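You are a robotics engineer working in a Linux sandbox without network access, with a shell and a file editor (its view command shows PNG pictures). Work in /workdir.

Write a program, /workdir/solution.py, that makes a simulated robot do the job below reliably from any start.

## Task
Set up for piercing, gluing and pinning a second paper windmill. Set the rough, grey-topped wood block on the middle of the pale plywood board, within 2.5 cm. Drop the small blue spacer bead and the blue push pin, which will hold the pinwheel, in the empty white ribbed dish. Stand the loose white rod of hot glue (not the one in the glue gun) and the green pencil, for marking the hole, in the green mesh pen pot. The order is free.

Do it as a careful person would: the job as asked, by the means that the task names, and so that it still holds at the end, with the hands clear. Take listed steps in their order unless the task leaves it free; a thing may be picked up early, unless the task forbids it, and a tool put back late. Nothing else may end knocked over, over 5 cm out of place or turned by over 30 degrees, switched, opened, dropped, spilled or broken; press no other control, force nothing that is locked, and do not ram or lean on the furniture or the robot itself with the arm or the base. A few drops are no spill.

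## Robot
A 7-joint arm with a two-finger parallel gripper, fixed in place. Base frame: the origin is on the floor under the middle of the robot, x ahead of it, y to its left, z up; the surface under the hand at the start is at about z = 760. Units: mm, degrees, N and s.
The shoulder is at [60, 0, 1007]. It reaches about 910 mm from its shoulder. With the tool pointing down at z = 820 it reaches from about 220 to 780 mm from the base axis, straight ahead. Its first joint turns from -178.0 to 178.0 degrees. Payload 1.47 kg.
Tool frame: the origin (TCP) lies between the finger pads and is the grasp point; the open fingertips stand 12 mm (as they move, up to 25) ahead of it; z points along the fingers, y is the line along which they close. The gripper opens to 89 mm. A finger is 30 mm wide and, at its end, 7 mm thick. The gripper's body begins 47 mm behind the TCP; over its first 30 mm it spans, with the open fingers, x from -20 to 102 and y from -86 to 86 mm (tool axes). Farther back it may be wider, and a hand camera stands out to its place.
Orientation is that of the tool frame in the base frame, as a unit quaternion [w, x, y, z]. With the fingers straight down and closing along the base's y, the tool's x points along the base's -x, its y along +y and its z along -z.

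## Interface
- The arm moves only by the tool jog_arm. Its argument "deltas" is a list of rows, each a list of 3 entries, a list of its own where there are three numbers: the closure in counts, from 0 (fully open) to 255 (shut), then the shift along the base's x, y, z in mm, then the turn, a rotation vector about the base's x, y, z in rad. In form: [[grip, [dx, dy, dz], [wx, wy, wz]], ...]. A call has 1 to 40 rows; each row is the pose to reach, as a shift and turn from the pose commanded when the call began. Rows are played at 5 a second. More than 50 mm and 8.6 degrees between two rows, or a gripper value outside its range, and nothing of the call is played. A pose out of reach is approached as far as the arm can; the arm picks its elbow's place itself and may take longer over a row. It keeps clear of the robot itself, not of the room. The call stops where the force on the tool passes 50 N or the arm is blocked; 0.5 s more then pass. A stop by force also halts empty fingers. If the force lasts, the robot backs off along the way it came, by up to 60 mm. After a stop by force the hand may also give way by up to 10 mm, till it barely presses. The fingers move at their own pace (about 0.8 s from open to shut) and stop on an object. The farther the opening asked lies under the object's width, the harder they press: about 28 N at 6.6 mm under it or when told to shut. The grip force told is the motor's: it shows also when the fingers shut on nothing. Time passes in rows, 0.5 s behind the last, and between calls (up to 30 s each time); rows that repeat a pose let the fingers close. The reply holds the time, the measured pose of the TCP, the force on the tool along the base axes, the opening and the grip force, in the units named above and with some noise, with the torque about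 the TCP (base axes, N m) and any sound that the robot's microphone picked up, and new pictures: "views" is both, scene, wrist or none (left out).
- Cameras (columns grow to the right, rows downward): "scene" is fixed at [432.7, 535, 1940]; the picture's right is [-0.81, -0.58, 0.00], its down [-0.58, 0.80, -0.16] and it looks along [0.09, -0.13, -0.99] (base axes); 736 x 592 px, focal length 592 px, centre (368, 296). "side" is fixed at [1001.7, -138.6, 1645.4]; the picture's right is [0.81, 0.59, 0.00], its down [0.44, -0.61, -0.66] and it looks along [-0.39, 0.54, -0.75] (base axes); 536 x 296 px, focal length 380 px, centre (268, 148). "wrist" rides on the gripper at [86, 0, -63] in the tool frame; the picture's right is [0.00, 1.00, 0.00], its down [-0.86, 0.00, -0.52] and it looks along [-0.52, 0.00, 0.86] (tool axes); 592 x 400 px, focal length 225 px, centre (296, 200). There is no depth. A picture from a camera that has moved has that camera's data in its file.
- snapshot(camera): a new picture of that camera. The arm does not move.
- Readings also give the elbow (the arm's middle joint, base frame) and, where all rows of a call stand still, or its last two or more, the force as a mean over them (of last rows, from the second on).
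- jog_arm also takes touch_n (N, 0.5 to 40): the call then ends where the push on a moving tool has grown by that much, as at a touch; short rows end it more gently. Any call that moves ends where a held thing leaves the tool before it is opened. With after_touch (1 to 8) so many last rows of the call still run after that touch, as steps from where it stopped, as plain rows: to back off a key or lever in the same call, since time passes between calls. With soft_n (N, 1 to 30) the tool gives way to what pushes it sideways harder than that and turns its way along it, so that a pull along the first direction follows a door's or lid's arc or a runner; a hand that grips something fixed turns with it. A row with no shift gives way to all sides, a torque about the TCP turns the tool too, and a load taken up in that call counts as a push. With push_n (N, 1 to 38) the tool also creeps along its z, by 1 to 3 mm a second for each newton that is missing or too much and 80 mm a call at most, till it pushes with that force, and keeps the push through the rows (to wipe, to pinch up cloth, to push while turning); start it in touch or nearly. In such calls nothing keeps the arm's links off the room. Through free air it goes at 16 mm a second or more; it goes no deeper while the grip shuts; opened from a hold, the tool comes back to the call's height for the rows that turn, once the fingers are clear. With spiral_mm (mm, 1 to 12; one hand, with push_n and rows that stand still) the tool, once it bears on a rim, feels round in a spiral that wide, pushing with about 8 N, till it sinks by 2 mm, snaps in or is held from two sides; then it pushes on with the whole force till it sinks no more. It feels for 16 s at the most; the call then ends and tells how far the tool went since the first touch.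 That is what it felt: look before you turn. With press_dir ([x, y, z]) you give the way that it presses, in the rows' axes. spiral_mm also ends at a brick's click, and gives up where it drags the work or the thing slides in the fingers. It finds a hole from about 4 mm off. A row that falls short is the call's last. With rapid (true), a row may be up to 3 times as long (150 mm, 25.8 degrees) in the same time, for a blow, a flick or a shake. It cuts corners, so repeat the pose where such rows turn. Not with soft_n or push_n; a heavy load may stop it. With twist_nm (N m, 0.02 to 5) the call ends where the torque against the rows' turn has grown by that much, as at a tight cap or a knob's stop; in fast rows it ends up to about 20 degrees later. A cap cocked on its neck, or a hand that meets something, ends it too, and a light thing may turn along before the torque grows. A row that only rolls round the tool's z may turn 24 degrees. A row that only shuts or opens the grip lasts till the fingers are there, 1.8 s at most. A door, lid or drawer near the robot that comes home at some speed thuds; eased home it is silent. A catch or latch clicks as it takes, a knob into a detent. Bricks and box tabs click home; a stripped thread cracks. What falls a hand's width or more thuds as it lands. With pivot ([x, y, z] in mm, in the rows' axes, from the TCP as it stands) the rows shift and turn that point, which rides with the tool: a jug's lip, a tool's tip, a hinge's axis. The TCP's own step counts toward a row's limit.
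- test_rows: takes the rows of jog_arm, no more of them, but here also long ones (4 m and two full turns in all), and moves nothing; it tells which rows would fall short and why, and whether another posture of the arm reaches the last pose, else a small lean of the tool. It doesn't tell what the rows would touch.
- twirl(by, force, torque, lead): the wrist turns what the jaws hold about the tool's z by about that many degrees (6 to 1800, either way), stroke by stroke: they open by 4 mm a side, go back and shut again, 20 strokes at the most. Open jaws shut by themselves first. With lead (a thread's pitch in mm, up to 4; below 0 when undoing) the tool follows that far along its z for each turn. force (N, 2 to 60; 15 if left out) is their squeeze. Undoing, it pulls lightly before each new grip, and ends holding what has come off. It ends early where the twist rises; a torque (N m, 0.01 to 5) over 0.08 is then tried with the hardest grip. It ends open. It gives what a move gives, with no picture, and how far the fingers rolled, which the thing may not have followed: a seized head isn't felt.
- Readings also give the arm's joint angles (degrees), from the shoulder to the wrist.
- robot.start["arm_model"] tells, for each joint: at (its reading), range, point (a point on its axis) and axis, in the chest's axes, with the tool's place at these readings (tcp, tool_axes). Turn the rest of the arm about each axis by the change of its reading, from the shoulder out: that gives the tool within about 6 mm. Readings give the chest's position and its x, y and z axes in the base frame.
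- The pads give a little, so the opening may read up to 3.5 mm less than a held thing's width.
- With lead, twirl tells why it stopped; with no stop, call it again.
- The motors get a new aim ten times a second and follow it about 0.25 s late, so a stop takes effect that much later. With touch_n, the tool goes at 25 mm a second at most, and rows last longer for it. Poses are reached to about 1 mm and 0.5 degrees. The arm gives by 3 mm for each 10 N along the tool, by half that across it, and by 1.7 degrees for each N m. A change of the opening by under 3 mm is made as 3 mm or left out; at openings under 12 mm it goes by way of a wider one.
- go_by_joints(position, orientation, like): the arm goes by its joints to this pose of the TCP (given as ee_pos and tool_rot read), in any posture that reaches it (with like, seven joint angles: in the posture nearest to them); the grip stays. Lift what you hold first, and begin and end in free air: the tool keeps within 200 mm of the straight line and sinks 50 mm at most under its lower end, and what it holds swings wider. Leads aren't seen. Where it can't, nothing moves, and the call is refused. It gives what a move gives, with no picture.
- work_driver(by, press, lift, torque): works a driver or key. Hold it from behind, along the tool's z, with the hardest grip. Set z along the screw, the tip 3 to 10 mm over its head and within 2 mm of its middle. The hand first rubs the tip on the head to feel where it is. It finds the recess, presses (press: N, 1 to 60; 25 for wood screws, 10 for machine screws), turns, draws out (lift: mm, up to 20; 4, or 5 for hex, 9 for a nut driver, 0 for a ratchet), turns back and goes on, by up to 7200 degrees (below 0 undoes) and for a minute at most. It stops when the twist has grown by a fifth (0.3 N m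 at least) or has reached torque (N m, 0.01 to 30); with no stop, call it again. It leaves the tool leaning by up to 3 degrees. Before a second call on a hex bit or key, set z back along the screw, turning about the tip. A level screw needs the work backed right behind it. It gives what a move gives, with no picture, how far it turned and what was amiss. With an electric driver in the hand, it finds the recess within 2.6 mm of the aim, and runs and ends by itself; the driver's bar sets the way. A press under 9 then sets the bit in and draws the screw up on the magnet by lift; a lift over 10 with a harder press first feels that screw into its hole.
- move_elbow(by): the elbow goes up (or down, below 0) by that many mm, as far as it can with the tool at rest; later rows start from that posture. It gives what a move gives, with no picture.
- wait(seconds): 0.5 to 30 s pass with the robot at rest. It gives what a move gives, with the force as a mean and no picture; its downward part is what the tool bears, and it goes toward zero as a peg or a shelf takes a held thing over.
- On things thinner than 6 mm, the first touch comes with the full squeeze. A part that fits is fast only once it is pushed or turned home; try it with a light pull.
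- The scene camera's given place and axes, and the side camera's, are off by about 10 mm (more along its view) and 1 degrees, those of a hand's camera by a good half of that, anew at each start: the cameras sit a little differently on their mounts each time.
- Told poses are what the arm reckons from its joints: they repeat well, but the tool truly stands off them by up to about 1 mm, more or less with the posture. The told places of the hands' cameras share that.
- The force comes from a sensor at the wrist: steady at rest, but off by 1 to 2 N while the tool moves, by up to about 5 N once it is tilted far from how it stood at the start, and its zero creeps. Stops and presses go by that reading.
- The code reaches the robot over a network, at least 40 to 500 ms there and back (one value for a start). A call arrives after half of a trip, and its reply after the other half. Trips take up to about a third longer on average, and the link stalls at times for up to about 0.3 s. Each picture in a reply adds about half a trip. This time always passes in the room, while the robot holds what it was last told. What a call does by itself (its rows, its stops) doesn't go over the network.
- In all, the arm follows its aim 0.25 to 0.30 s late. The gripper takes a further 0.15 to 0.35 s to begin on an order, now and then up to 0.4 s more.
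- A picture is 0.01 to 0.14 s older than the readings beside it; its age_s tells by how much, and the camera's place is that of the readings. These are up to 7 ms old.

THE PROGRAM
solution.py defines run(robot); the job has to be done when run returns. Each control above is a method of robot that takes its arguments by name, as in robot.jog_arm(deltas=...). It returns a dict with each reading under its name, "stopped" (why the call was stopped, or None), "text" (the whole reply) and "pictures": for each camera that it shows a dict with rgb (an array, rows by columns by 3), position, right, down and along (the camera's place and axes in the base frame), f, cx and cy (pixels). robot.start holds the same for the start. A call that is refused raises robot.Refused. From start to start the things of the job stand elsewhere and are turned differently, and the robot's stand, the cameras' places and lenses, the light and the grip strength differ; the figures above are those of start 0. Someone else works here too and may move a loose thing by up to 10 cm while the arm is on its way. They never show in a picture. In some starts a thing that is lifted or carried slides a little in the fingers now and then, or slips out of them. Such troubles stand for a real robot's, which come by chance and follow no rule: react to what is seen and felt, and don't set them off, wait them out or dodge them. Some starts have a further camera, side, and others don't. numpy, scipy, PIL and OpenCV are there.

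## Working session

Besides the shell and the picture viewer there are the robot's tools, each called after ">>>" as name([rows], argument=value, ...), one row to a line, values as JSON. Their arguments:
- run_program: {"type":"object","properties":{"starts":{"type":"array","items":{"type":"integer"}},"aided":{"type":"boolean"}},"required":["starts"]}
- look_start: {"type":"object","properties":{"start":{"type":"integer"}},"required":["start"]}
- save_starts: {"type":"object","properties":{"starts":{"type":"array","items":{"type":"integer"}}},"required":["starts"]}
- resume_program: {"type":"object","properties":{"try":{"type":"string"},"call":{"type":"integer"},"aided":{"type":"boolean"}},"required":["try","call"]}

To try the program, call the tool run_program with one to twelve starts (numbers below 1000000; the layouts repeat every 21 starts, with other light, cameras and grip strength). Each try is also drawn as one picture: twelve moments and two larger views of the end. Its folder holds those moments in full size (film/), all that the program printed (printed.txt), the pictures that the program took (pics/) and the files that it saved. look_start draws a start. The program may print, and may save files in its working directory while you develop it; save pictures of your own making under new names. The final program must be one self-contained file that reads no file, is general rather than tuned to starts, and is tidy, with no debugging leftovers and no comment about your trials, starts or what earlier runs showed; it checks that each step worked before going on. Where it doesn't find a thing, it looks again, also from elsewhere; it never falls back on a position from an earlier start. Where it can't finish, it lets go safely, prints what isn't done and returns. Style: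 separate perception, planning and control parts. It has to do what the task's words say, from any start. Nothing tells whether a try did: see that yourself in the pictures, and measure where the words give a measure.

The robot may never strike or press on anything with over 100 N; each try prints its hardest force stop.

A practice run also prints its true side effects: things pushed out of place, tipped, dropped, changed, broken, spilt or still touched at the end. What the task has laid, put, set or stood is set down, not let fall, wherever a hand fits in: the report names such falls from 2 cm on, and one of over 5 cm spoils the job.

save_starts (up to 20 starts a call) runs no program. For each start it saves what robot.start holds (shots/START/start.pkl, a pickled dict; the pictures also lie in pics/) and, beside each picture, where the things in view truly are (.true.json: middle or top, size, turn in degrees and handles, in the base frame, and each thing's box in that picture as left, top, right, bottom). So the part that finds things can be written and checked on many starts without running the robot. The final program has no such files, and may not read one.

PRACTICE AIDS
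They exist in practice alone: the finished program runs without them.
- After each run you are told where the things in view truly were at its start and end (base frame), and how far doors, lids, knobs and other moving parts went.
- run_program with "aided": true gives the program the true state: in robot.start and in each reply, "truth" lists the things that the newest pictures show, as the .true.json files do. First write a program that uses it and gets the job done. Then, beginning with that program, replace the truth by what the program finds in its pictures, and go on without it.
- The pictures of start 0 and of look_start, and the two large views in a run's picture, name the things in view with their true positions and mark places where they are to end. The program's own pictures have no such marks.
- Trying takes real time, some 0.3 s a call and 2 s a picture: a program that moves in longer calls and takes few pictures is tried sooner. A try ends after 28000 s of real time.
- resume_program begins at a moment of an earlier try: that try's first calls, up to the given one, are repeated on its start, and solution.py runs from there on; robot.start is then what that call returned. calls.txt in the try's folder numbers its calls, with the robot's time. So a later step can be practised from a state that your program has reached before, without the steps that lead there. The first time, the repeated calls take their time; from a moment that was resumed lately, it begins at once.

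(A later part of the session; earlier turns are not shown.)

```bash
cd /workdir; ls; wc -l src/*; cat dev/build.sh; cat src/a_head.py
```

```text
dev
pics
runs
shots
solution.py
src
start0
view
  144 src/a_head.py
  511 src/b_see.py
  422 src/c_plan.py
  104 src/d_control.py
  227 src/e_job.py
 1408 total
#!/bin/sh
cd /workdir; python3 - "$1" <<'PY'
import sys
parts=[open('src/'+f).read().strip('\n') for f in ('a_head.py','b_see.py','c_plan.py','d_control.py','e_job.py')]
s='\n\n\n'.join(parts)+'\n'
if sys.argv[1]=='debug': s+=open('dev/debug_tail.py').read()
open('solution.py','w').write(s); compile(s,'s','exec')
PY
"""Set a craft table up for a second paper windmill.

The wood block goes on the plywood board, the bead and the push pin into the dish, and the
glue rod and the pencil into the pen pot. Lengths are in mm, in the robot's base frame.

Perception  calibrates the hand camera on the fingers and fits the things' outlines.
Planning    chooses grasps, releases and paths that the arm reaches and that stay clear.
Control     moves the hand and reports what it feels.
Job         looks, does one step, checks it, and goes on until nothing is left to do.
"""
from dataclasses import dataclass, field, replace
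from functools import lru_cache
from itertools import product

import cv2
import numpy as np
from scipy import ndimage
from scipy.optimize import least_squares
from scipy.spatial.transform import Rotation

# ======================================================================================
# What is known beforehand
# ======================================================================================

TABLE_Z = 760.0
UP = np.array([0.0, 0.0, 1.0])

SIZE = {  # length, width and height of each thing as it rests on the table
    "block": (136.0, 48.0, 45.0),
    "board": (130.0, 90.0, 9.0),
    "dish": (89.0, 89.0, 46.0),
    "pot": (80.0, 80.0, 98.0),
    "rod": (100.0, 7.0, 7.0),
    "pencil": (172.0, 7.5, 7.5),
    "bead": (12.0, 12.0, 6.0),
    "pin": (15.0, 9.0, 9.0),
}
HOLLOW = {"dish": (37.0, 8.0), "pot": (37.0, 4.0)}  # inner radius, height of the floor
GOAL = {"bead": "dish", "pin": "dish", "block": "board", "rod": "pot", "pencil": "pot"}
GRIP = {"bead": (3.0, 17.0), "pin": (3.0, 17.0), "block": (41.0, 54.0), "rod": (3.0, 9.5), "pencil": (3.0, 9.5)}
STICKS = ("rod", "pencil")
TRINKETS = ("bead", "pin")

FULL_GAP = 88.8
PAD_HALF_WIDTH = 15.0
CAMERA_PITCH = np.radians(31.0)  # at this tilt of the tool its camera looks straight down


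class Trouble(Exception):
    """A step went wrong; the job lets go, looks again and retries."""


@dataclass
class Thing:
    name: str
    xy: np.ndarray
    yaw: float = 0.0
    base: float = TABLE_Z  # height of its underside
    score: float = 1.0  # how well it matched the picture
    seen: float = 1.0  # the share of its outline that showed
    slender: float = 1.0  # length over width, of a blue spot
    area: float = 0.0

    @property
    def top(self):
        return self.base + SIZE[self.name][2]

    @property
    def middle(self):
        return np.append(self.xy, (self.base + self.top) / 2)

    def to_base(self, points):
        """Points given along, across and above the thing's foot, in the base frame."""
        return np.asarray(points) @ turn_about_z(self.yaw).T + np.append(self.xy, self.base)


@dataclass
class Pose:
    p: np.ndarray
    R: np.ndarray
    q: np.ndarray = None  # joint angles that reach it

    def shifted(self, by):
        return Pose(self.p + by, self.R, self.q)

    def to_base(self, points):
        return np.asarray(points) @ self.R.T + self.p

    def to_tool(self, points):
        return (np.asarray(points) - self.p) @ self.R


def heading(angle):
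    return np.array([np.cos(angle), np.sin(angle), 0.0])


def wrap(angle, period=2 * np.pi):
    return (angle + period / 2) % period - period / 2


def turn_about_z(angle):
    c, s = np.cos(angle), np.sin(angle)
    return np.array([[c, -s, 0.0], [s, c, 0.0], [0.0, 0.0, 1.0]])


def turn_between(start, end):
    return Rotation.from_matrix(end @ start.T).as_rotvec()


def tool_axes(azimuth, tilt=0.0):
    """Fingers down, the camera on the azimuth's side; a tilt points the fingers that way."""
    x = heading(azimuth) * np.cos(tilt) + UP * np.sin(tilt)
    z = heading(azimuth) * np.sin(tilt) - UP * np.cos(tilt)
    return np.column_stack([x, np.cross(z, x), z])


def tip_reach(gap):
    """How far the fingertips stand ahead of the TCP at this opening."""
    return np.sqrt(55.0 ** 2 - (gap / 2 - 9.0) ** 2) - 29.9


def grid(*axes):
    return np.stack(np.meshgrid(*axes, indexing="ij"), -1).reshape(-1, len(axes))


def box_points(x, y, z, step):
    """Points on the faces of a box that is given by its three ranges."""
    axes = [np.linspace(a, b, int(np.ceil(abs(b - a) / step)) + 1) for a, b in (x, y, z)]
    points = grid(*axes)
    return points[np.any([np.isin(points[:, k], r) for k, r in enumerate((x, y, z))], axis=0)]


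def finger_boxes(gap):
    """The moving parts of the gripper as boxes in the tool frame."""
    g, t = gap / 2, tip_reach(gap)
    half = [((-15.5, 15.5), (g, g + 8), (t - 40, t)),
            ((-9, 9), (g + 8, g + 16), (t - 40, t - 14)),
            ((-16, 16), (g, g + 21), (t - 56, t - 37)),
            ((-17, 17), (10, g + 21), (-55, t - 50)),
            ((-10, 10), (g + 16, g + 35), (t - 70, t - 48)),
            ((-10, 10), (30, max(g + 42, 62)), (-95, t - 62))]
    return half + [(x, (-y[1], -y[0]), z) for x, y, z in half]
```

```bash
cd /workdir; cat src/b_see.py
```

```text
# ======================================================================================
# Perception
# ======================================================================================

CAMERA_PLACE = np.array([86.0, 0.0, -63.0])  # the hand camera in the tool frame, roughly
COLOUR = {"pot": "green", "dish": "bare", "block": "grey", "board": "tan", "rod": "white", "pencil": "green"}
SURE = {"pot": 0.3, "dish": 0.45, "block": 0.4, "board": 0.5, "rod": 0.6, "pencil": 0.45}
DISH_TAPER = 3.0  # its foot is that much narrower than its rim
PAINTED = {"pencil": 136.0, "rod": 100.0}  # the length over which a stick has its colour


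def ramp(value, nought, one):
    return np.clip((value - nought) / (one - nought), 0, 1)


def colour_maps(rgb):
    """How much each pixel looks like the red cloth and like each of the things."""
    r, g, b = cv2.GaussianBlur(rgb.astype(np.float32), (0, 0), 0.6).transpose(2, 0, 1)
    warm, yellow = (r - g) / (r + g + 20), (g - b) / (g + b + 20)
    warm *= 1 + 0.6 * ramp(r, 240, 254)  # clipping washes the red out
    light = np.median(r[warm > 0.3]) if (warm > 0.3).any() else 220.0
    neutral = ramp(yellow, 0.14, 0.06)
    return {"bright": np.maximum(r, g),
            "bare": ramp(warm, 0.33, 0.12),
            "grey": ramp(warm, 0.2, 0.06) * neutral * ramp(g, 0.15 * light, 0.3 * light),
            "tan": ramp(warm, 0.28, 0.1) * ramp(yellow, 0.04, 0.09) * ramp(warm, -0.1, -0.03),
            "white": ramp(warm, 0.3, 0.06) * neutral * ramp(b, 0.3 * light, 0.55 * light),
            "green": ramp(warm, 0.24, -0.02) * ramp(yellow, 0.04, 0.13) * ramp(r, 0.85 * light, 0.62 * light),
            "blue": -yellow}


def at_pixels(layer, pixels):
    return ndimage.map_coordinates(layer, [pixels[..., 1], pixels[..., 0]], order=1, cval=np.nan)


class View:
    """A picture, with the camera's place and what can't be seen in it."""

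    def __init__(self, picture, tool=None, gap=None):
        self.maps = colour_maps(picture["rgb"])
        self.shape = picture["rgb"].shape[:2]
        self.f, self.centre = picture["f"], np.array([picture["cx"], picture["cy"]]) - 0.5
        axes = np.column_stack([picture[k] for k in ("right", "down", "along")])
        self.told = Pose(np.array(picture["position"], float), Rotation.from_matrix(axes).as_matrix())
        self.camera, self.tool, self.gap = self.told, tool, gap
        self.hidden = np.zeros(self.shape, bool)

    def remount(self, error):
        """Corrects the camera's told place by a shift and a turn in its own axes."""
        self.camera = Pose(self.told.to_base(error[:3]), self.told.R @ Rotation.from_rotvec(error[3:]).as_matrix())

    def project(self, points):
        seen = self.camera.to_tool(points)
        return self.centre + self.f * seen[..., :2] / np.maximum(seen[..., 2:], 1.0)

    def on_plane(self, pixels, z):
        """Where the pixels' rays meet a level; far off for those that point away from it."""
        flat = (np.asarray(pixels) - self.centre) / self.f
        rays = np.concatenate([flat, np.ones_like(flat[..., :1])], -1) @ self.camera.R.T
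        return self.camera.p + rays * (z - self.camera.p[2]) / np.minimum(rays[..., 2:], -1e-3)

    def silhouette(self, points, margin=3):
        """The pixels that the convex hull of some points covers."""
        mask = np.zeros(self.shape, np.uint8)
        points = points[self.camera.to_tool(points)[:, 2] > 10.0]
        if len(points):
            hull = cv2.convexHull(np.round(self.project(points)).astype(np.int32))
            cv2.fillConvexPoly(mask, hull, 1)
            cv2.polylines(mask, [hull], True, 1, 2 * margin + 1)
        return mask > 0

    def hide_hand(self, load=()):
        for box in finger_boxes(self.gap) + [((-20, 20), (-52, 52), (-77, -47))]:
            self.hidden |= self.silhouette(self.tool.to_base(grid(*box)), 2)
        if len(load):
            self.hidden |= self.silhouette(self.tool.to_base(load), 13)

    def layer(self, colour, behind=(), grow=0.0):
        """A colour map, NaN where the hand or one of the given things is in the way."""
        hidden = self.hidden.copy()
        for thing in behind:
            hidden |= self.silhouette(hull_points(thing, grow))
        return np.where(hidden, np.nan, self.maps[colour]).astype(np.float32)

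    def sample(self, layer, points):
        return at_pixels(layer, self.project(points))

    def from_above(self, layer, xs, ys, z):
        """The layer as a map of that level, indexed by x and then y."""
        return self.sample(layer, grid(xs, ys, [z])).reshape(len(xs), len(ys))


def finger_outline(view):
    """Points on the fingers' outline, and its outward normals in the picture."""
    shut = view.gap < 10.0
    g, t = (-1.1 if shut else view.gap / 2), tip_reach(view.gap)
    edges = [((15, g + 3, t - 1.4), (15, g + 6, t - 1.4), (0, 0, 1)),  # from, to, outward
             ((15, g + 7.1, t - 3), (15, g + 7.1, t - 13), (0, 1, 0)),
             ((7, g + 14.2, t - 12), (7, g + 14.2, t - 30), (0, 1, 0))]
    if shut:
        edges += [((7, g + 9, t - 10.3), (7, g + 13, t - 10.3), (0, 0, 1))]
    else:
        edges += [((11, g, t - 0.9), (-11, g, t - 0.9), (0, 0, 1)),
                  ((-14.7, g, t - 4), (-14.7, g, t - 30), (0, -1, 0))]
    start, end, out = np.repeat(np.concatenate([edges, np.multiply(edges, (1, -1, 1))]), 6, 0).transpose(1, 0, 2)
    points = start + (end - start) * np.resize(np.linspace(0, 1, 6), len(start))[:, None]
    at, onward, outward = (view.project(view.tool.to_base(points + step)) for step in (0, (end - start) / 20, out))
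    normals = (onward - at)[:, ::-1] * (1, -1) / np.linalg.norm(onward - at, axis=1, keepdims=True)
    return view.tool.to_base(points), normals * np.sign((normals * (outward - at)).sum(1, keepdims=True))


def nearest_edges(view, points, normals, reach):
    """Where the picture gets brighter along each normal, and how clearly."""
    offsets = np.arange(-reach - 1, reach + 1.1, 0.25)
    at = view.project(points)
    profile = at_pixels(view.maps["bright"], at[:, None] + normals[:, None] * offsets[:, None])
    rise = np.nan_to_num(profile[:, 8:] - profile[:, :-8])
    weight = np.maximum(rise - 0.6 * rise.max(1, keepdims=True), 0) + 1e-9
    return at + normals * (weight @ offsets[4:-4] / weight.sum(1))[:, None], ramp(rise.max(1), 12, 45)


def mount_error(views):
    """How the hand camera sits off its told place, judged by where the fingers show."""
    outlines = [finger_outline(view) for view in views]
    shifts = grid(np.arange(-18, 19, 1.5), np.arange(-18, 19, 1.5), np.arange(-30, 31, 3.0))
    match = np.zeros(len(shifts))
    for view, (points, normals) in zip(views, outlines):
        at = view.project(points - (shifts @ view.told.R.T)[:, None])
        outside, inside = (at_pixels(view.maps["bright"], at + step * normals) for step in (2.5, -2.5))
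        match += np.nan_to_num(ramp(outside - inside, 0, 60)).sum(1)
    error = np.append(shifts[np.argmax(match)], np.zeros(3))

    def misses(error, edges):
        rows = [error / (6, 6, 8, 0.0015, 0.0015, 0.003)]
        for view, (points, normals), (found, weight) in zip(views, outlines, edges):
            view.remount(error)
            rows.append(((view.project(points) - found) * normals).sum(1) * weight / 0.6)
        return np.concatenate(rows)

    for reach in (4, 3, 2):
        for view in views:
            view.remount(error)
        edges = [nearest_edges(view, *outline, reach) for view, outline in zip(views, outlines)]
        error = least_squares(misses, error, loss="soft_l1", x_scale=[1, 1, 1, 0.01, 0.01, 0.01], args=[edges]).x
    return error


def mean_seen(values, axis=-1):
    seen = ~np.isnan(values)
    return np.where(seen, values, 0).sum(axis) / np.maximum(seen.sum(axis), 1)


def hull_points(thing, grow=0.0):
    length, width, height = np.add(SIZE[thing.name], (2 * grow, 2 * grow, 0))
    if thing.name in HOLLOW:
        ring = np.array([heading(a) for a in np.linspace(0, 2 * np.pi, 24)]) * width / 2
        return thing.to_base(np.vstack([ring, ring + UP * height]))
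    return thing.to_base(grid((-length / 2, length / 2), (-width / 2, width / 2), (0, height)))


def outline(name):
    """A thing's edges in its own frame: points, outward normals, how deep its colour goes
    behind them, and the height of the edge that shows where that side faces the camera."""
    length, width, height = SIZE[name]
    if name in HOLLOW:
        ring = np.array([heading(a) for a in np.arange(40) * np.pi / 20])
        edges = {"dish": [(44.5, 1, 10.0, 44.0, 0.0)],
                 "pot": [(40.5, 1, 2.0, 95.0, 95.0), (36.5, -1, 2.0, 95.0, 95.0), (40.0, 1, 10.0, 4.0, 4.0)]}
        parts = [(ring * radius + UP * z, ring * sense, np.full(40, depth), np.full(40, facing))
                 for radius, sense, depth, z, facing in edges[name]]
        return [np.concatenate(part) for part in zip(*parts)]
    length = PAINTED.get(name, length)
    z = height / 2 if name in STICKS else height
    along, across = np.linspace(-0.45, 0.45, 16) * length, np.linspace(-0.4, 0.4, 7) * width
    sides = [grid(along, [s * width / 2], [z]) for s in (1, -1)]
    ends = [grid([s * length / 2], across * (0.3 if name in STICKS else 1), [z]) for s in (1, -1)]
    normals = np.repeat([[0, 1, 0], [0, -1, 0], [1, 0, 0], [-1, 0, 0]], (16, 16, 7, 7), axis=0)
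    depth = np.where(normals[:, 0] == 0, min(width / 2, 10.0), 10.0)
    return np.vstack(sides + ends), normals, depth, np.full(len(depth), 2.0 if name == "board" else z)


OUTLINE = {name: outline(name) for name in COLOUR}


def edge_contrast(view, layer, thing, guesses, reach):
    """For each guess (x, y, yaw) and outline point: the colour inside less that outside."""
    points, normals, depth, facing_z = OUTLINE[thing.name]
    turn = np.exp(1j * guesses[:, 2:])
    at = (points[:, 0] + 1j * points[:, 1]) * turn + guesses[:, :1] + 1j * guesses[:, 1:2]
    out = (normals[:, 0] + 1j * normals[:, 1]) * turn
    facing = ((complex(*view.camera.p[:2]) - at) * out.conj()).real > 0
    z = thing.base + np.where(facing, facing_z, points[:, 2])
    if thing.name == "dish":
        at = at - out * facing * DISH_TAPER
    inside, outside = (view.sample(layer, np.stack([w.real, w.imag, z], -1))
                       for w in (at - out * np.minimum(reach, depth), at + out * reach))
    return inside - outside


def fit_outline(view, layer, thing, least_seen=0.4):
    """Settles a thing's outline on the picture; the score is NaN where too little of it shows."""
    best = np.append(thing.xy, thing.yaw)
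    pixel = np.linalg.norm(view.camera.p - thing.middle) / view.f
    lever = SIZE[thing.name][0] / 2
    for step, count in ((3.0, 4), (1.2, 2), (0.5, 2), (0.2, 2)):
        offsets = np.arange(-count, count + 1) * step
        moves = grid(offsets, offsets, [0.0] if thing.name in HOLLOW else offsets)
        guesses = best + moves / (1, 1, lever)
        contrast = sum(edge_contrast(view, layer, thing, guesses, max(step, pixel) * k) for k in (0.8, 1.8)) / 2
        best = guesses[np.argmax(mean_seen(contrast) - 1e-4 * np.linalg.norm(moves, axis=1))]
    contrast = edge_contrast(view, layer, thing, best[None], 1.5 + 1.5 * pixel)[0]
    seen = np.mean(~np.isnan(contrast))
    score = float(mean_seen(contrast))
    if thing.name in STICKS:
        ends = 0.2 + mean_seen(contrast[32:]) if np.isfinite(contrast[32:]).any() else 1.0
        score = min(score, *mean_seen(contrast[:32].reshape(2, 16)), ends)
    return replace(thing, xy=best[:2], yaw=best[2], score=score if seen >= least_seen else np.nan, seen=seen)


def proposals(view, layer, name, allowed, count=4):
    """The places where a thing's flat shape matches the picture best."""
    length, width, height = SIZE[name]
    length, cell = PAINTED.get(name, length), 2.5 if name in STICKS else 4.0
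    xs, ys = (np.arange(-600, 600, cell) + c for c in view.camera.p[:2])
    plan = view.from_above(layer, xs, ys, TABLE_Z + (4.0 if name == "pot" or name in STICKS else height))
    in_picture = ndimage.binary_fill_holes(~np.isnan(plan))
    open_to = allowed(grid(xs, ys)).reshape(plan.shape) & in_picture
    if not open_to.any():
        return []
    pad = int((np.hypot(length, width) / 2 + 10) / cell)
    rows, columns = (slice(max(k.min() - pad, 0), k.max() + pad) for k in np.nonzero(open_to))
    xs, ys, plan, open_to = xs[rows], ys[columns], np.nan_to_num(plan[rows, columns]), open_to[rows, columns]
    span = np.arange(-pad, pad + 1) * cell
    yaws = [0.0] if name in HOLLOW else np.radians(np.arange(0, 180, 4 if name in STICKS else 10))
    replies = []
    for yaw in yaws:
        u, v = np.abs(grid(span, span) @ turn_about_z(yaw)[:2, :2]).T
        edge = np.hypot(u, v) - width / 2 if name in HOLLOW else np.maximum(u - length / 2, v - width / 2)
        body, rim = edge < 0, (edge > 1) & (edge < 9)
        kernel = (body / body.sum() - rim / rim.sum()).reshape(len(span), -1)
        replies.append(cv2.filter2D(plan, -1, kernel.astype(np.float32), borderType=cv2.BORDER_CONSTANT))
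    reply = np.where(open_to, np.max(replies, 0), 0)
    peaks = np.argwhere((reply == ndimage.maximum_filter(reply, int(50 / cell))) & (reply > 0.12))
    return [Thing(name, np.array([xs[i], ys[j]]), yaws[np.argmax([r[i, j] for r in replies])])
            for i, j in sorted(peaks, key=lambda ij: -reply[tuple(ij)])[:count]]


def locate(views, name, allowed, behind, last=None):
    """The outline that matches best over all the views, or None; its last place is tried too."""
    layers = [view.layer(COLOUR[name], behind) for view in views]
    fits = [fit_outline(view, layer, guess) for view, layer in zip(views, layers)
            for guess in proposals(view, layer, name, allowed) + ([replace(last, base=TABLE_Z)] if last else [])]
    rivals = []
    for fit in sorted((f for f in fits if f.score > 0.2), key=lambda f: -f.score * f.seen):
        if len(rivals) < 4 and all(np.linalg.norm(fit.xy - other.xy) > 20.0 for other in rivals):
            rivals.append(fit)
    rivals = [agree(views, layers, rival) for rival in rivals]
    best = max(rivals, key=lambda thing: thing.score, default=None)
    return best if best and best.score > SURE[name] else None


def agree(views, layers, thing):
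    """The thing as the nearest good view has it, scored by all the views that show it."""
    fits = [(fit_outline(view, layer, thing), view) for view, layer in zip(views, layers)]
    fits = [(fit, np.linalg.norm(view.camera.p - fit.middle)) for fit, view in fits if np.isfinite(fit.score)]
    if not fits:
        return replace(thing, score=0.0)
    weights = np.array([fit.seen ** 2 for fit, _ in fits])
    best, _ = max(fits, key=lambda pair: pair[0].score * pair[0].seen ** 2 / pair[1])
    return replace(best, score=weights @ [fit.score for fit, _ in fits] / max(weights.sum(), 0.55))


def blue_spots(view, z, behind=()):
    """Small blue blobs, as things lying at that level with their area in mm^2."""
    blue = view.layer("blue", behind)
    labels, _ = ndimage.label(np.nan_to_num(blue) > 0.06)
    cut = set(labels[ndimage.binary_dilation(np.isnan(blue), iterations=1, border_value=1)])
    spots = []
    for label, (rows, columns) in ndimage.value_indices(labels, ignore_value=0).items():
        weight = blue[rows, columns]
        if label in cut or len(rows) < 3 or weight.max() < 0.13:
            continue
        pixels = np.column_stack([columns, rows])
        xy = view.on_plane(pixels, z + 4.0)[:, :2]
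        middle = np.average(xy, axis=0, weights=weight)
        steps = view.on_plane(pixels.mean(0) + [[0, 0], [1, 0], [0, 1]], z + 4.0)[:, :2]
        area = len(rows) * abs(np.linalg.det(steps[1:] - steps[0]))
        spread, axes = np.linalg.eigh(np.cov(xy.T, aweights=weight) + 0.5 * np.eye(2))
        if 20 < area < 450:
            spots.append(Thing("bead", middle, np.arctan2(axes[1, 1], axes[0, 1]), z, float(weight.max()),
                               slender=np.sqrt(spread[1] / spread[0]), area=area))
    return spots




def lies_free(view, spot):
    """Whether a spot is ringed by cloth or board, unlike a blue part of something larger."""
    ring = spot.to_base([heading(a) * 15.0 for a in np.arange(16) * np.pi / 8])
    return mean_seen(view.sample(view.layer("bare") * (1 - view.maps["tan"]), ring)) < 0.6


def stick_in_pot(view, pot, name):
    """The foot and head of a stick that leans in the pot, seen from above; or None."""
    inner, floor = HOLLOW["pot"]
    length, free, depth = SIZE[name][0], inner - SIZE[name][1] / 2, SIZE["pot"][2] - floor
    x, y, way = grid(np.arange(-33.0, 34, 3), np.arange(-33.0, 34, 3), np.radians(np.arange(0, 360, 4))).T
    run = np.column_stack([free * np.cos(way) - x, free * np.sin(way) - y])
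    span = np.linalg.norm(run, axis=1)
    likely = (np.hypot(x, y) < free + 1) & (span > (12 if name == "rod" else 45)) & (np.abs(x * np.sin(way) - y * np.cos(way)) < 22)
    axis = np.column_stack([run, np.minimum(np.sqrt(length ** 2 - span ** 2), depth)])[likely]
    axis /= np.linalg.norm(axis, axis=1, keepdims=True)
    foot = pot.to_base(np.column_stack([x, y, np.full(len(x), floor + 2.0)])[likely] @ turn_about_z(pot.yaw))
    first, last = (5.0, length - 3) if name == "rod" else (depth / axis[:, 2] + 12, (length + PAINTED[name]) / 2)
    stations = np.linspace(first, np.broadcast_to(last, np.shape(first)), 12).T
    spine = foot[:, None] + stations[..., None] * axis[:, None]
    aside = np.cross(axis[:, None], spine - view.camera.p)
    aside *= 7.0 / np.linalg.norm(aside, axis=-1, keepdims=True)
    layer = view.layer(COLOUR[name])
    on, left, right = (view.sample(layer, spine + step) for step in (0, aside, -aside))
    contrast = np.nan_to_num(on - (left + right) / 2 - 0.25 * np.abs(left - right)).mean(1)
    shown = np.linalg.norm(view.project(spine[:, -1]) - view.project(spine[:, 0]), axis=1)
    k = np.argmax((contrast - 0.3) * (shown + 5.0))
    return (foot[k], foot[k] + length * axis[k]) if contrast[k] > 0.4 and shown[k] > 8.0 else None


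class Table:
    """The cloth's extent, and the other people's things on it, as maps from above."""

    CELL = 3.0
    AXIS = np.arange(-1100, 1100, CELL)
    LOW, HIGH = 8.0, 55.0  # the heights taken for thin and for bulky clutter

    def __init__(self, views):
        cloth = ndimage.binary_opening(self.mosaic(views, "bare") < 0.4, iterations=2)
        labels, count = ndimage.label(cloth)
        self.top = np.zeros(cloth.shape, np.uint8)
        if count:
            cells = np.argwhere(labels == np.argmax(np.bincount(labels[cloth])))
            cv2.fillConvexPoly(self.top, cv2.convexHull(cells[:, ::-1].astype(np.int32)), 1)
        self.inside = self.spread(self.top == 0) - self.spread(self.top == 1)
        self.clutter = []

    def mosaic(self, views, colour, behind=(), grow=0.0):
        """Each cell as the nearest camera that sees it has it."""
        plan = np.full((len(self.AXIS),) * 2, np.nan)
        nearest = np.full(plan.shape, np.inf)
        for view in views:
            seen = view.from_above(view.layer(colour, behind, grow), self.AXIS, self.AXIS, TABLE_Z)
            away = np.hypot(self.AXIS[:, None] - view.camera.p[0], self.AXIS - view.camera.p[1])
            better = ~np.isnan(seen) & (away < nearest)
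            plan[better], nearest[better] = seen[better], away[better]
        return plan

    def spread(self, cells):
        """Each cell's distance from the given ones."""
        return cv2.distanceTransform((~cells).astype(np.uint8), cv2.DIST_L2, 5) * self.CELL

    def at(self, plan, points):
        return ndimage.map_coordinates(plan, (points[:, :2].T - self.AXIS[0]) / self.CELL, order=1, mode="nearest")

    def margin(self, points):
        """How far the points are inside the table's edge."""
        return self.at(self.inside, points)

    def mark_clutter(self, views, known):
        cells = (self.mosaic(views, "bare", known, 6.0) > 0.42) & (self.inside > 20.0)
        labels, _ = ndimage.label(cells, np.ones((3, 3)))
        cells &= np.bincount(labels.ravel())[labels] > 8
        bulky = np.isin(labels, labels[self.spread(~cells) > 10.0])
        self.clutter = [(self.spread(part), height) for part, height in ((cells, self.LOW), (bulky, self.HIGH))]

    def distance(self, points):
        """From the clutter; never nil, as its shape is only guessed."""
        apart = [np.hypot(self.at(plan, points), np.maximum(points[:, 2] - TABLE_Z - height, 0))
                 for plan, height in self.clutter]
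        return np.maximum(np.min(apart + [np.full(len(points), 1e3)], axis=0), 1.5)


class World:
    """Where everything is, as far as the pictures so far tell."""

    REACH = 890.0  # from the shoulder; what lies farther off is not part of the job

    def __init__(self, shoulder, table):
        self.shoulder, self.table = shoulder, table
        self.things = {}  # those that rest on the table or on the board
        self.standing = {}  # foot and head of the sticks in the pot
        self.in_dish = []  # the blue spots there
        self.dropped_in = set()  # the trinkets that were let go there
        self.done = set()

    def find(self, name):
        if name not in self.things:
            raise Trouble(f"the {name} was not found")
        return self.things[name]

    def in_reach(self, points):
        return (np.hypot(*(points[:, :2] - self.shoulder[:2]).T) < self.REACH) & (self.table.margin(points) > -15.0)

    def sector(self):
        """The first and last bearing, from the shoulder, at which the table is in reach."""
        cells = grid(Table.AXIS[::5], Table.AXIS[::5])
        ways = (cells[self.in_reach(cells)] - self.shoulder[:2]) @ (1, 1j)
        if not len(ways):
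            return -1.5, 1.5
        middle = ways.mean()
        return np.angle(middle) + np.percentile(np.angle(ways / middle), (1, 99))

    def hiding(self, name):
        """The known things that may stand in the way of a view of this one."""
        order = list(COLOUR)
        return [t for other, t in self.things.items() if other in order[:order.index(name)] and other not in STICKS]

    def level(self, xy):
        """The height of what a thing at this place rests on."""
        board = self.things.get("board")
        on_board = board and np.all(np.abs((xy - board.xy) @ turn_about_z(board.yaw)[:2, :2])
                                    < np.divide(SIZE["board"][:2], 2))
        return board.top if on_board else TABLE_Z

    def survey(self, views):
        """Finds all the things anew."""
        self.table = Table(views)
        last, self.things = self.things, {}
        for name in (name for name in COLOUR if name not in self.standing):
            found = locate(views, name, self.in_reach, self.hiding(name), last.get(name))
            if found:
                self.things[name] = found
        if "pot" in last and "pot" in self.things:
            shift = self.things["pot"].middle - last["pot"].middle
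            self.standing = {name: (foot + shift, head + shift) for name, (foot, head) in self.standing.items()}
        for name in ("block", *STICKS):
            thing = self.things.get(name)
            if thing and self.level(thing.xy) > TABLE_Z:
                layers = [view.layer(COLOUR[name], self.hiding(name)) for view in views]
                self.things[name] = agree(views, layers, replace(thing, base=self.level(thing.xy)))
        self.find_trinkets(views)
        self.table.mark_clutter(views, self.things.values())

    def find_trinkets(self, views):
        behind = [self.things[name] for name in HOLLOW if name in self.things]
        sightings = [(np.linalg.norm(view.camera.p - spot.middle), spot) for view in views
                     for spot in blue_spots(view, TABLE_Z, behind) if lies_free(view, spot)]
        spots = []
        for _, spot in sorted(sightings, key=lambda pair: pair[0]):
            if self.in_reach(spot.xy[None])[0] and all(np.linalg.norm(spot.xy - s.xy) > 14.0 for s in spots):
                spots.append(replace(spot, base=self.level(spot.xy)))
        names = [name for name in TRINKETS if name not in self.done]
        spots = sorted(spots[:len(names)], key=lambda spot: spot.slender)
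        if len(spots) == 1 and spots[0].slender > 1.5:
            names.reverse()
        self.things.update({name: replace(spot, name=name) for name, spot in zip(names, spots)})
        self.dropped_in -= set(self.things)

    def refit(self, view, name, least_seen):
        """The thing as a close view shows it about its known place, or None."""
        thing = self.find(name)
        if name in TRINKETS:
            near = [s for s in blue_spots(view, thing.base) if np.linalg.norm(s.xy - thing.xy) < 20.0]
            return min((replace(s, name=name) for s in near), key=lambda s: np.linalg.norm(s.xy - thing.xy),
                       default=None)
        fit = fit_outline(view, view.layer(COLOUR[name], self.hiding(name)), thing, least_seen)
        return fit if fit.score > SURE[name] else None

    def refresh(self, view, name):
        """Refines a thing's place, and those of tall things in view; trouble if it is gone."""
        for other in ("pot", "dish", "block"):
            if other != name and other in self.things:
                self.things[other] = self.refit(view, other, 0.7) or self.things[other]
        found = self.refit(view, name, 0.1 if name == "pot" else 0.3)
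        if not found:
            raise Trouble(f"the {name} is not where it was")
        self.things[name] = found
        return found

    def expect(self, name, points, along):
        """Notes where a thing was let go, until it is seen there."""
        if name in STICKS:
            self.standing[name] = (points[0], points[-1])
        elif name in TRINKETS:
            self.dropped_in.add(name)
        else:
            yaw = np.arctan2(along[1], along[0])
            self.things[name] = Thing(name, points[:, :2].mean(0), yaw, self.find("board").top)

    def inspect(self, view, goal):
        """Judges from a view from above which things are in or on a goal."""
        self.done -= {name for name in GOAL if GOAL[name] == goal}
        self.done |= set({"board": self.on_board, "dish": self.dish_contents, "pot": self.pot_contents}[goal](view))

    def on_board(self, view):
        block = self.refresh(view, "block")
        return ["block"] if np.linalg.norm(block.xy - self.refresh(view, "board").xy) < 12.0 else []

    def pot_contents(self, view):
        pot = self.refresh(view, "pot")
        seen = {name: stick_in_pot(view, pot, name) for name in STICKS if name not in self.things}
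        self.standing = {name: ends for name, ends in seen.items() if ends}
        return self.standing

    def dish_contents(self, view):
        """One trinket may cover the other; it counts if it was let go there and lies nowhere near."""
        dish, (inner, floor) = self.refresh(view, "dish"), HOLLOW["dish"]
        spots = blue_spots(view, dish.base + floor, [self.things[n] for n in TRINKETS if n in self.things])
        self.in_dish = [spot for spot in spots if np.linalg.norm(spot.xy - dish.xy) < inner]
        count = sum(1 + (spot.area > 190.0) for spot in self.in_dish)
        if count and not any(lies_free(view, s) for s in spots if np.linalg.norm(s.xy - dish.xy) > inner):
            count = max(count, len(self.dropped_in))
        away = [name for name in TRINKETS if name not in self.things]
        return sorted(away, key=lambda name: name not in self.dropped_in)[:count]
```

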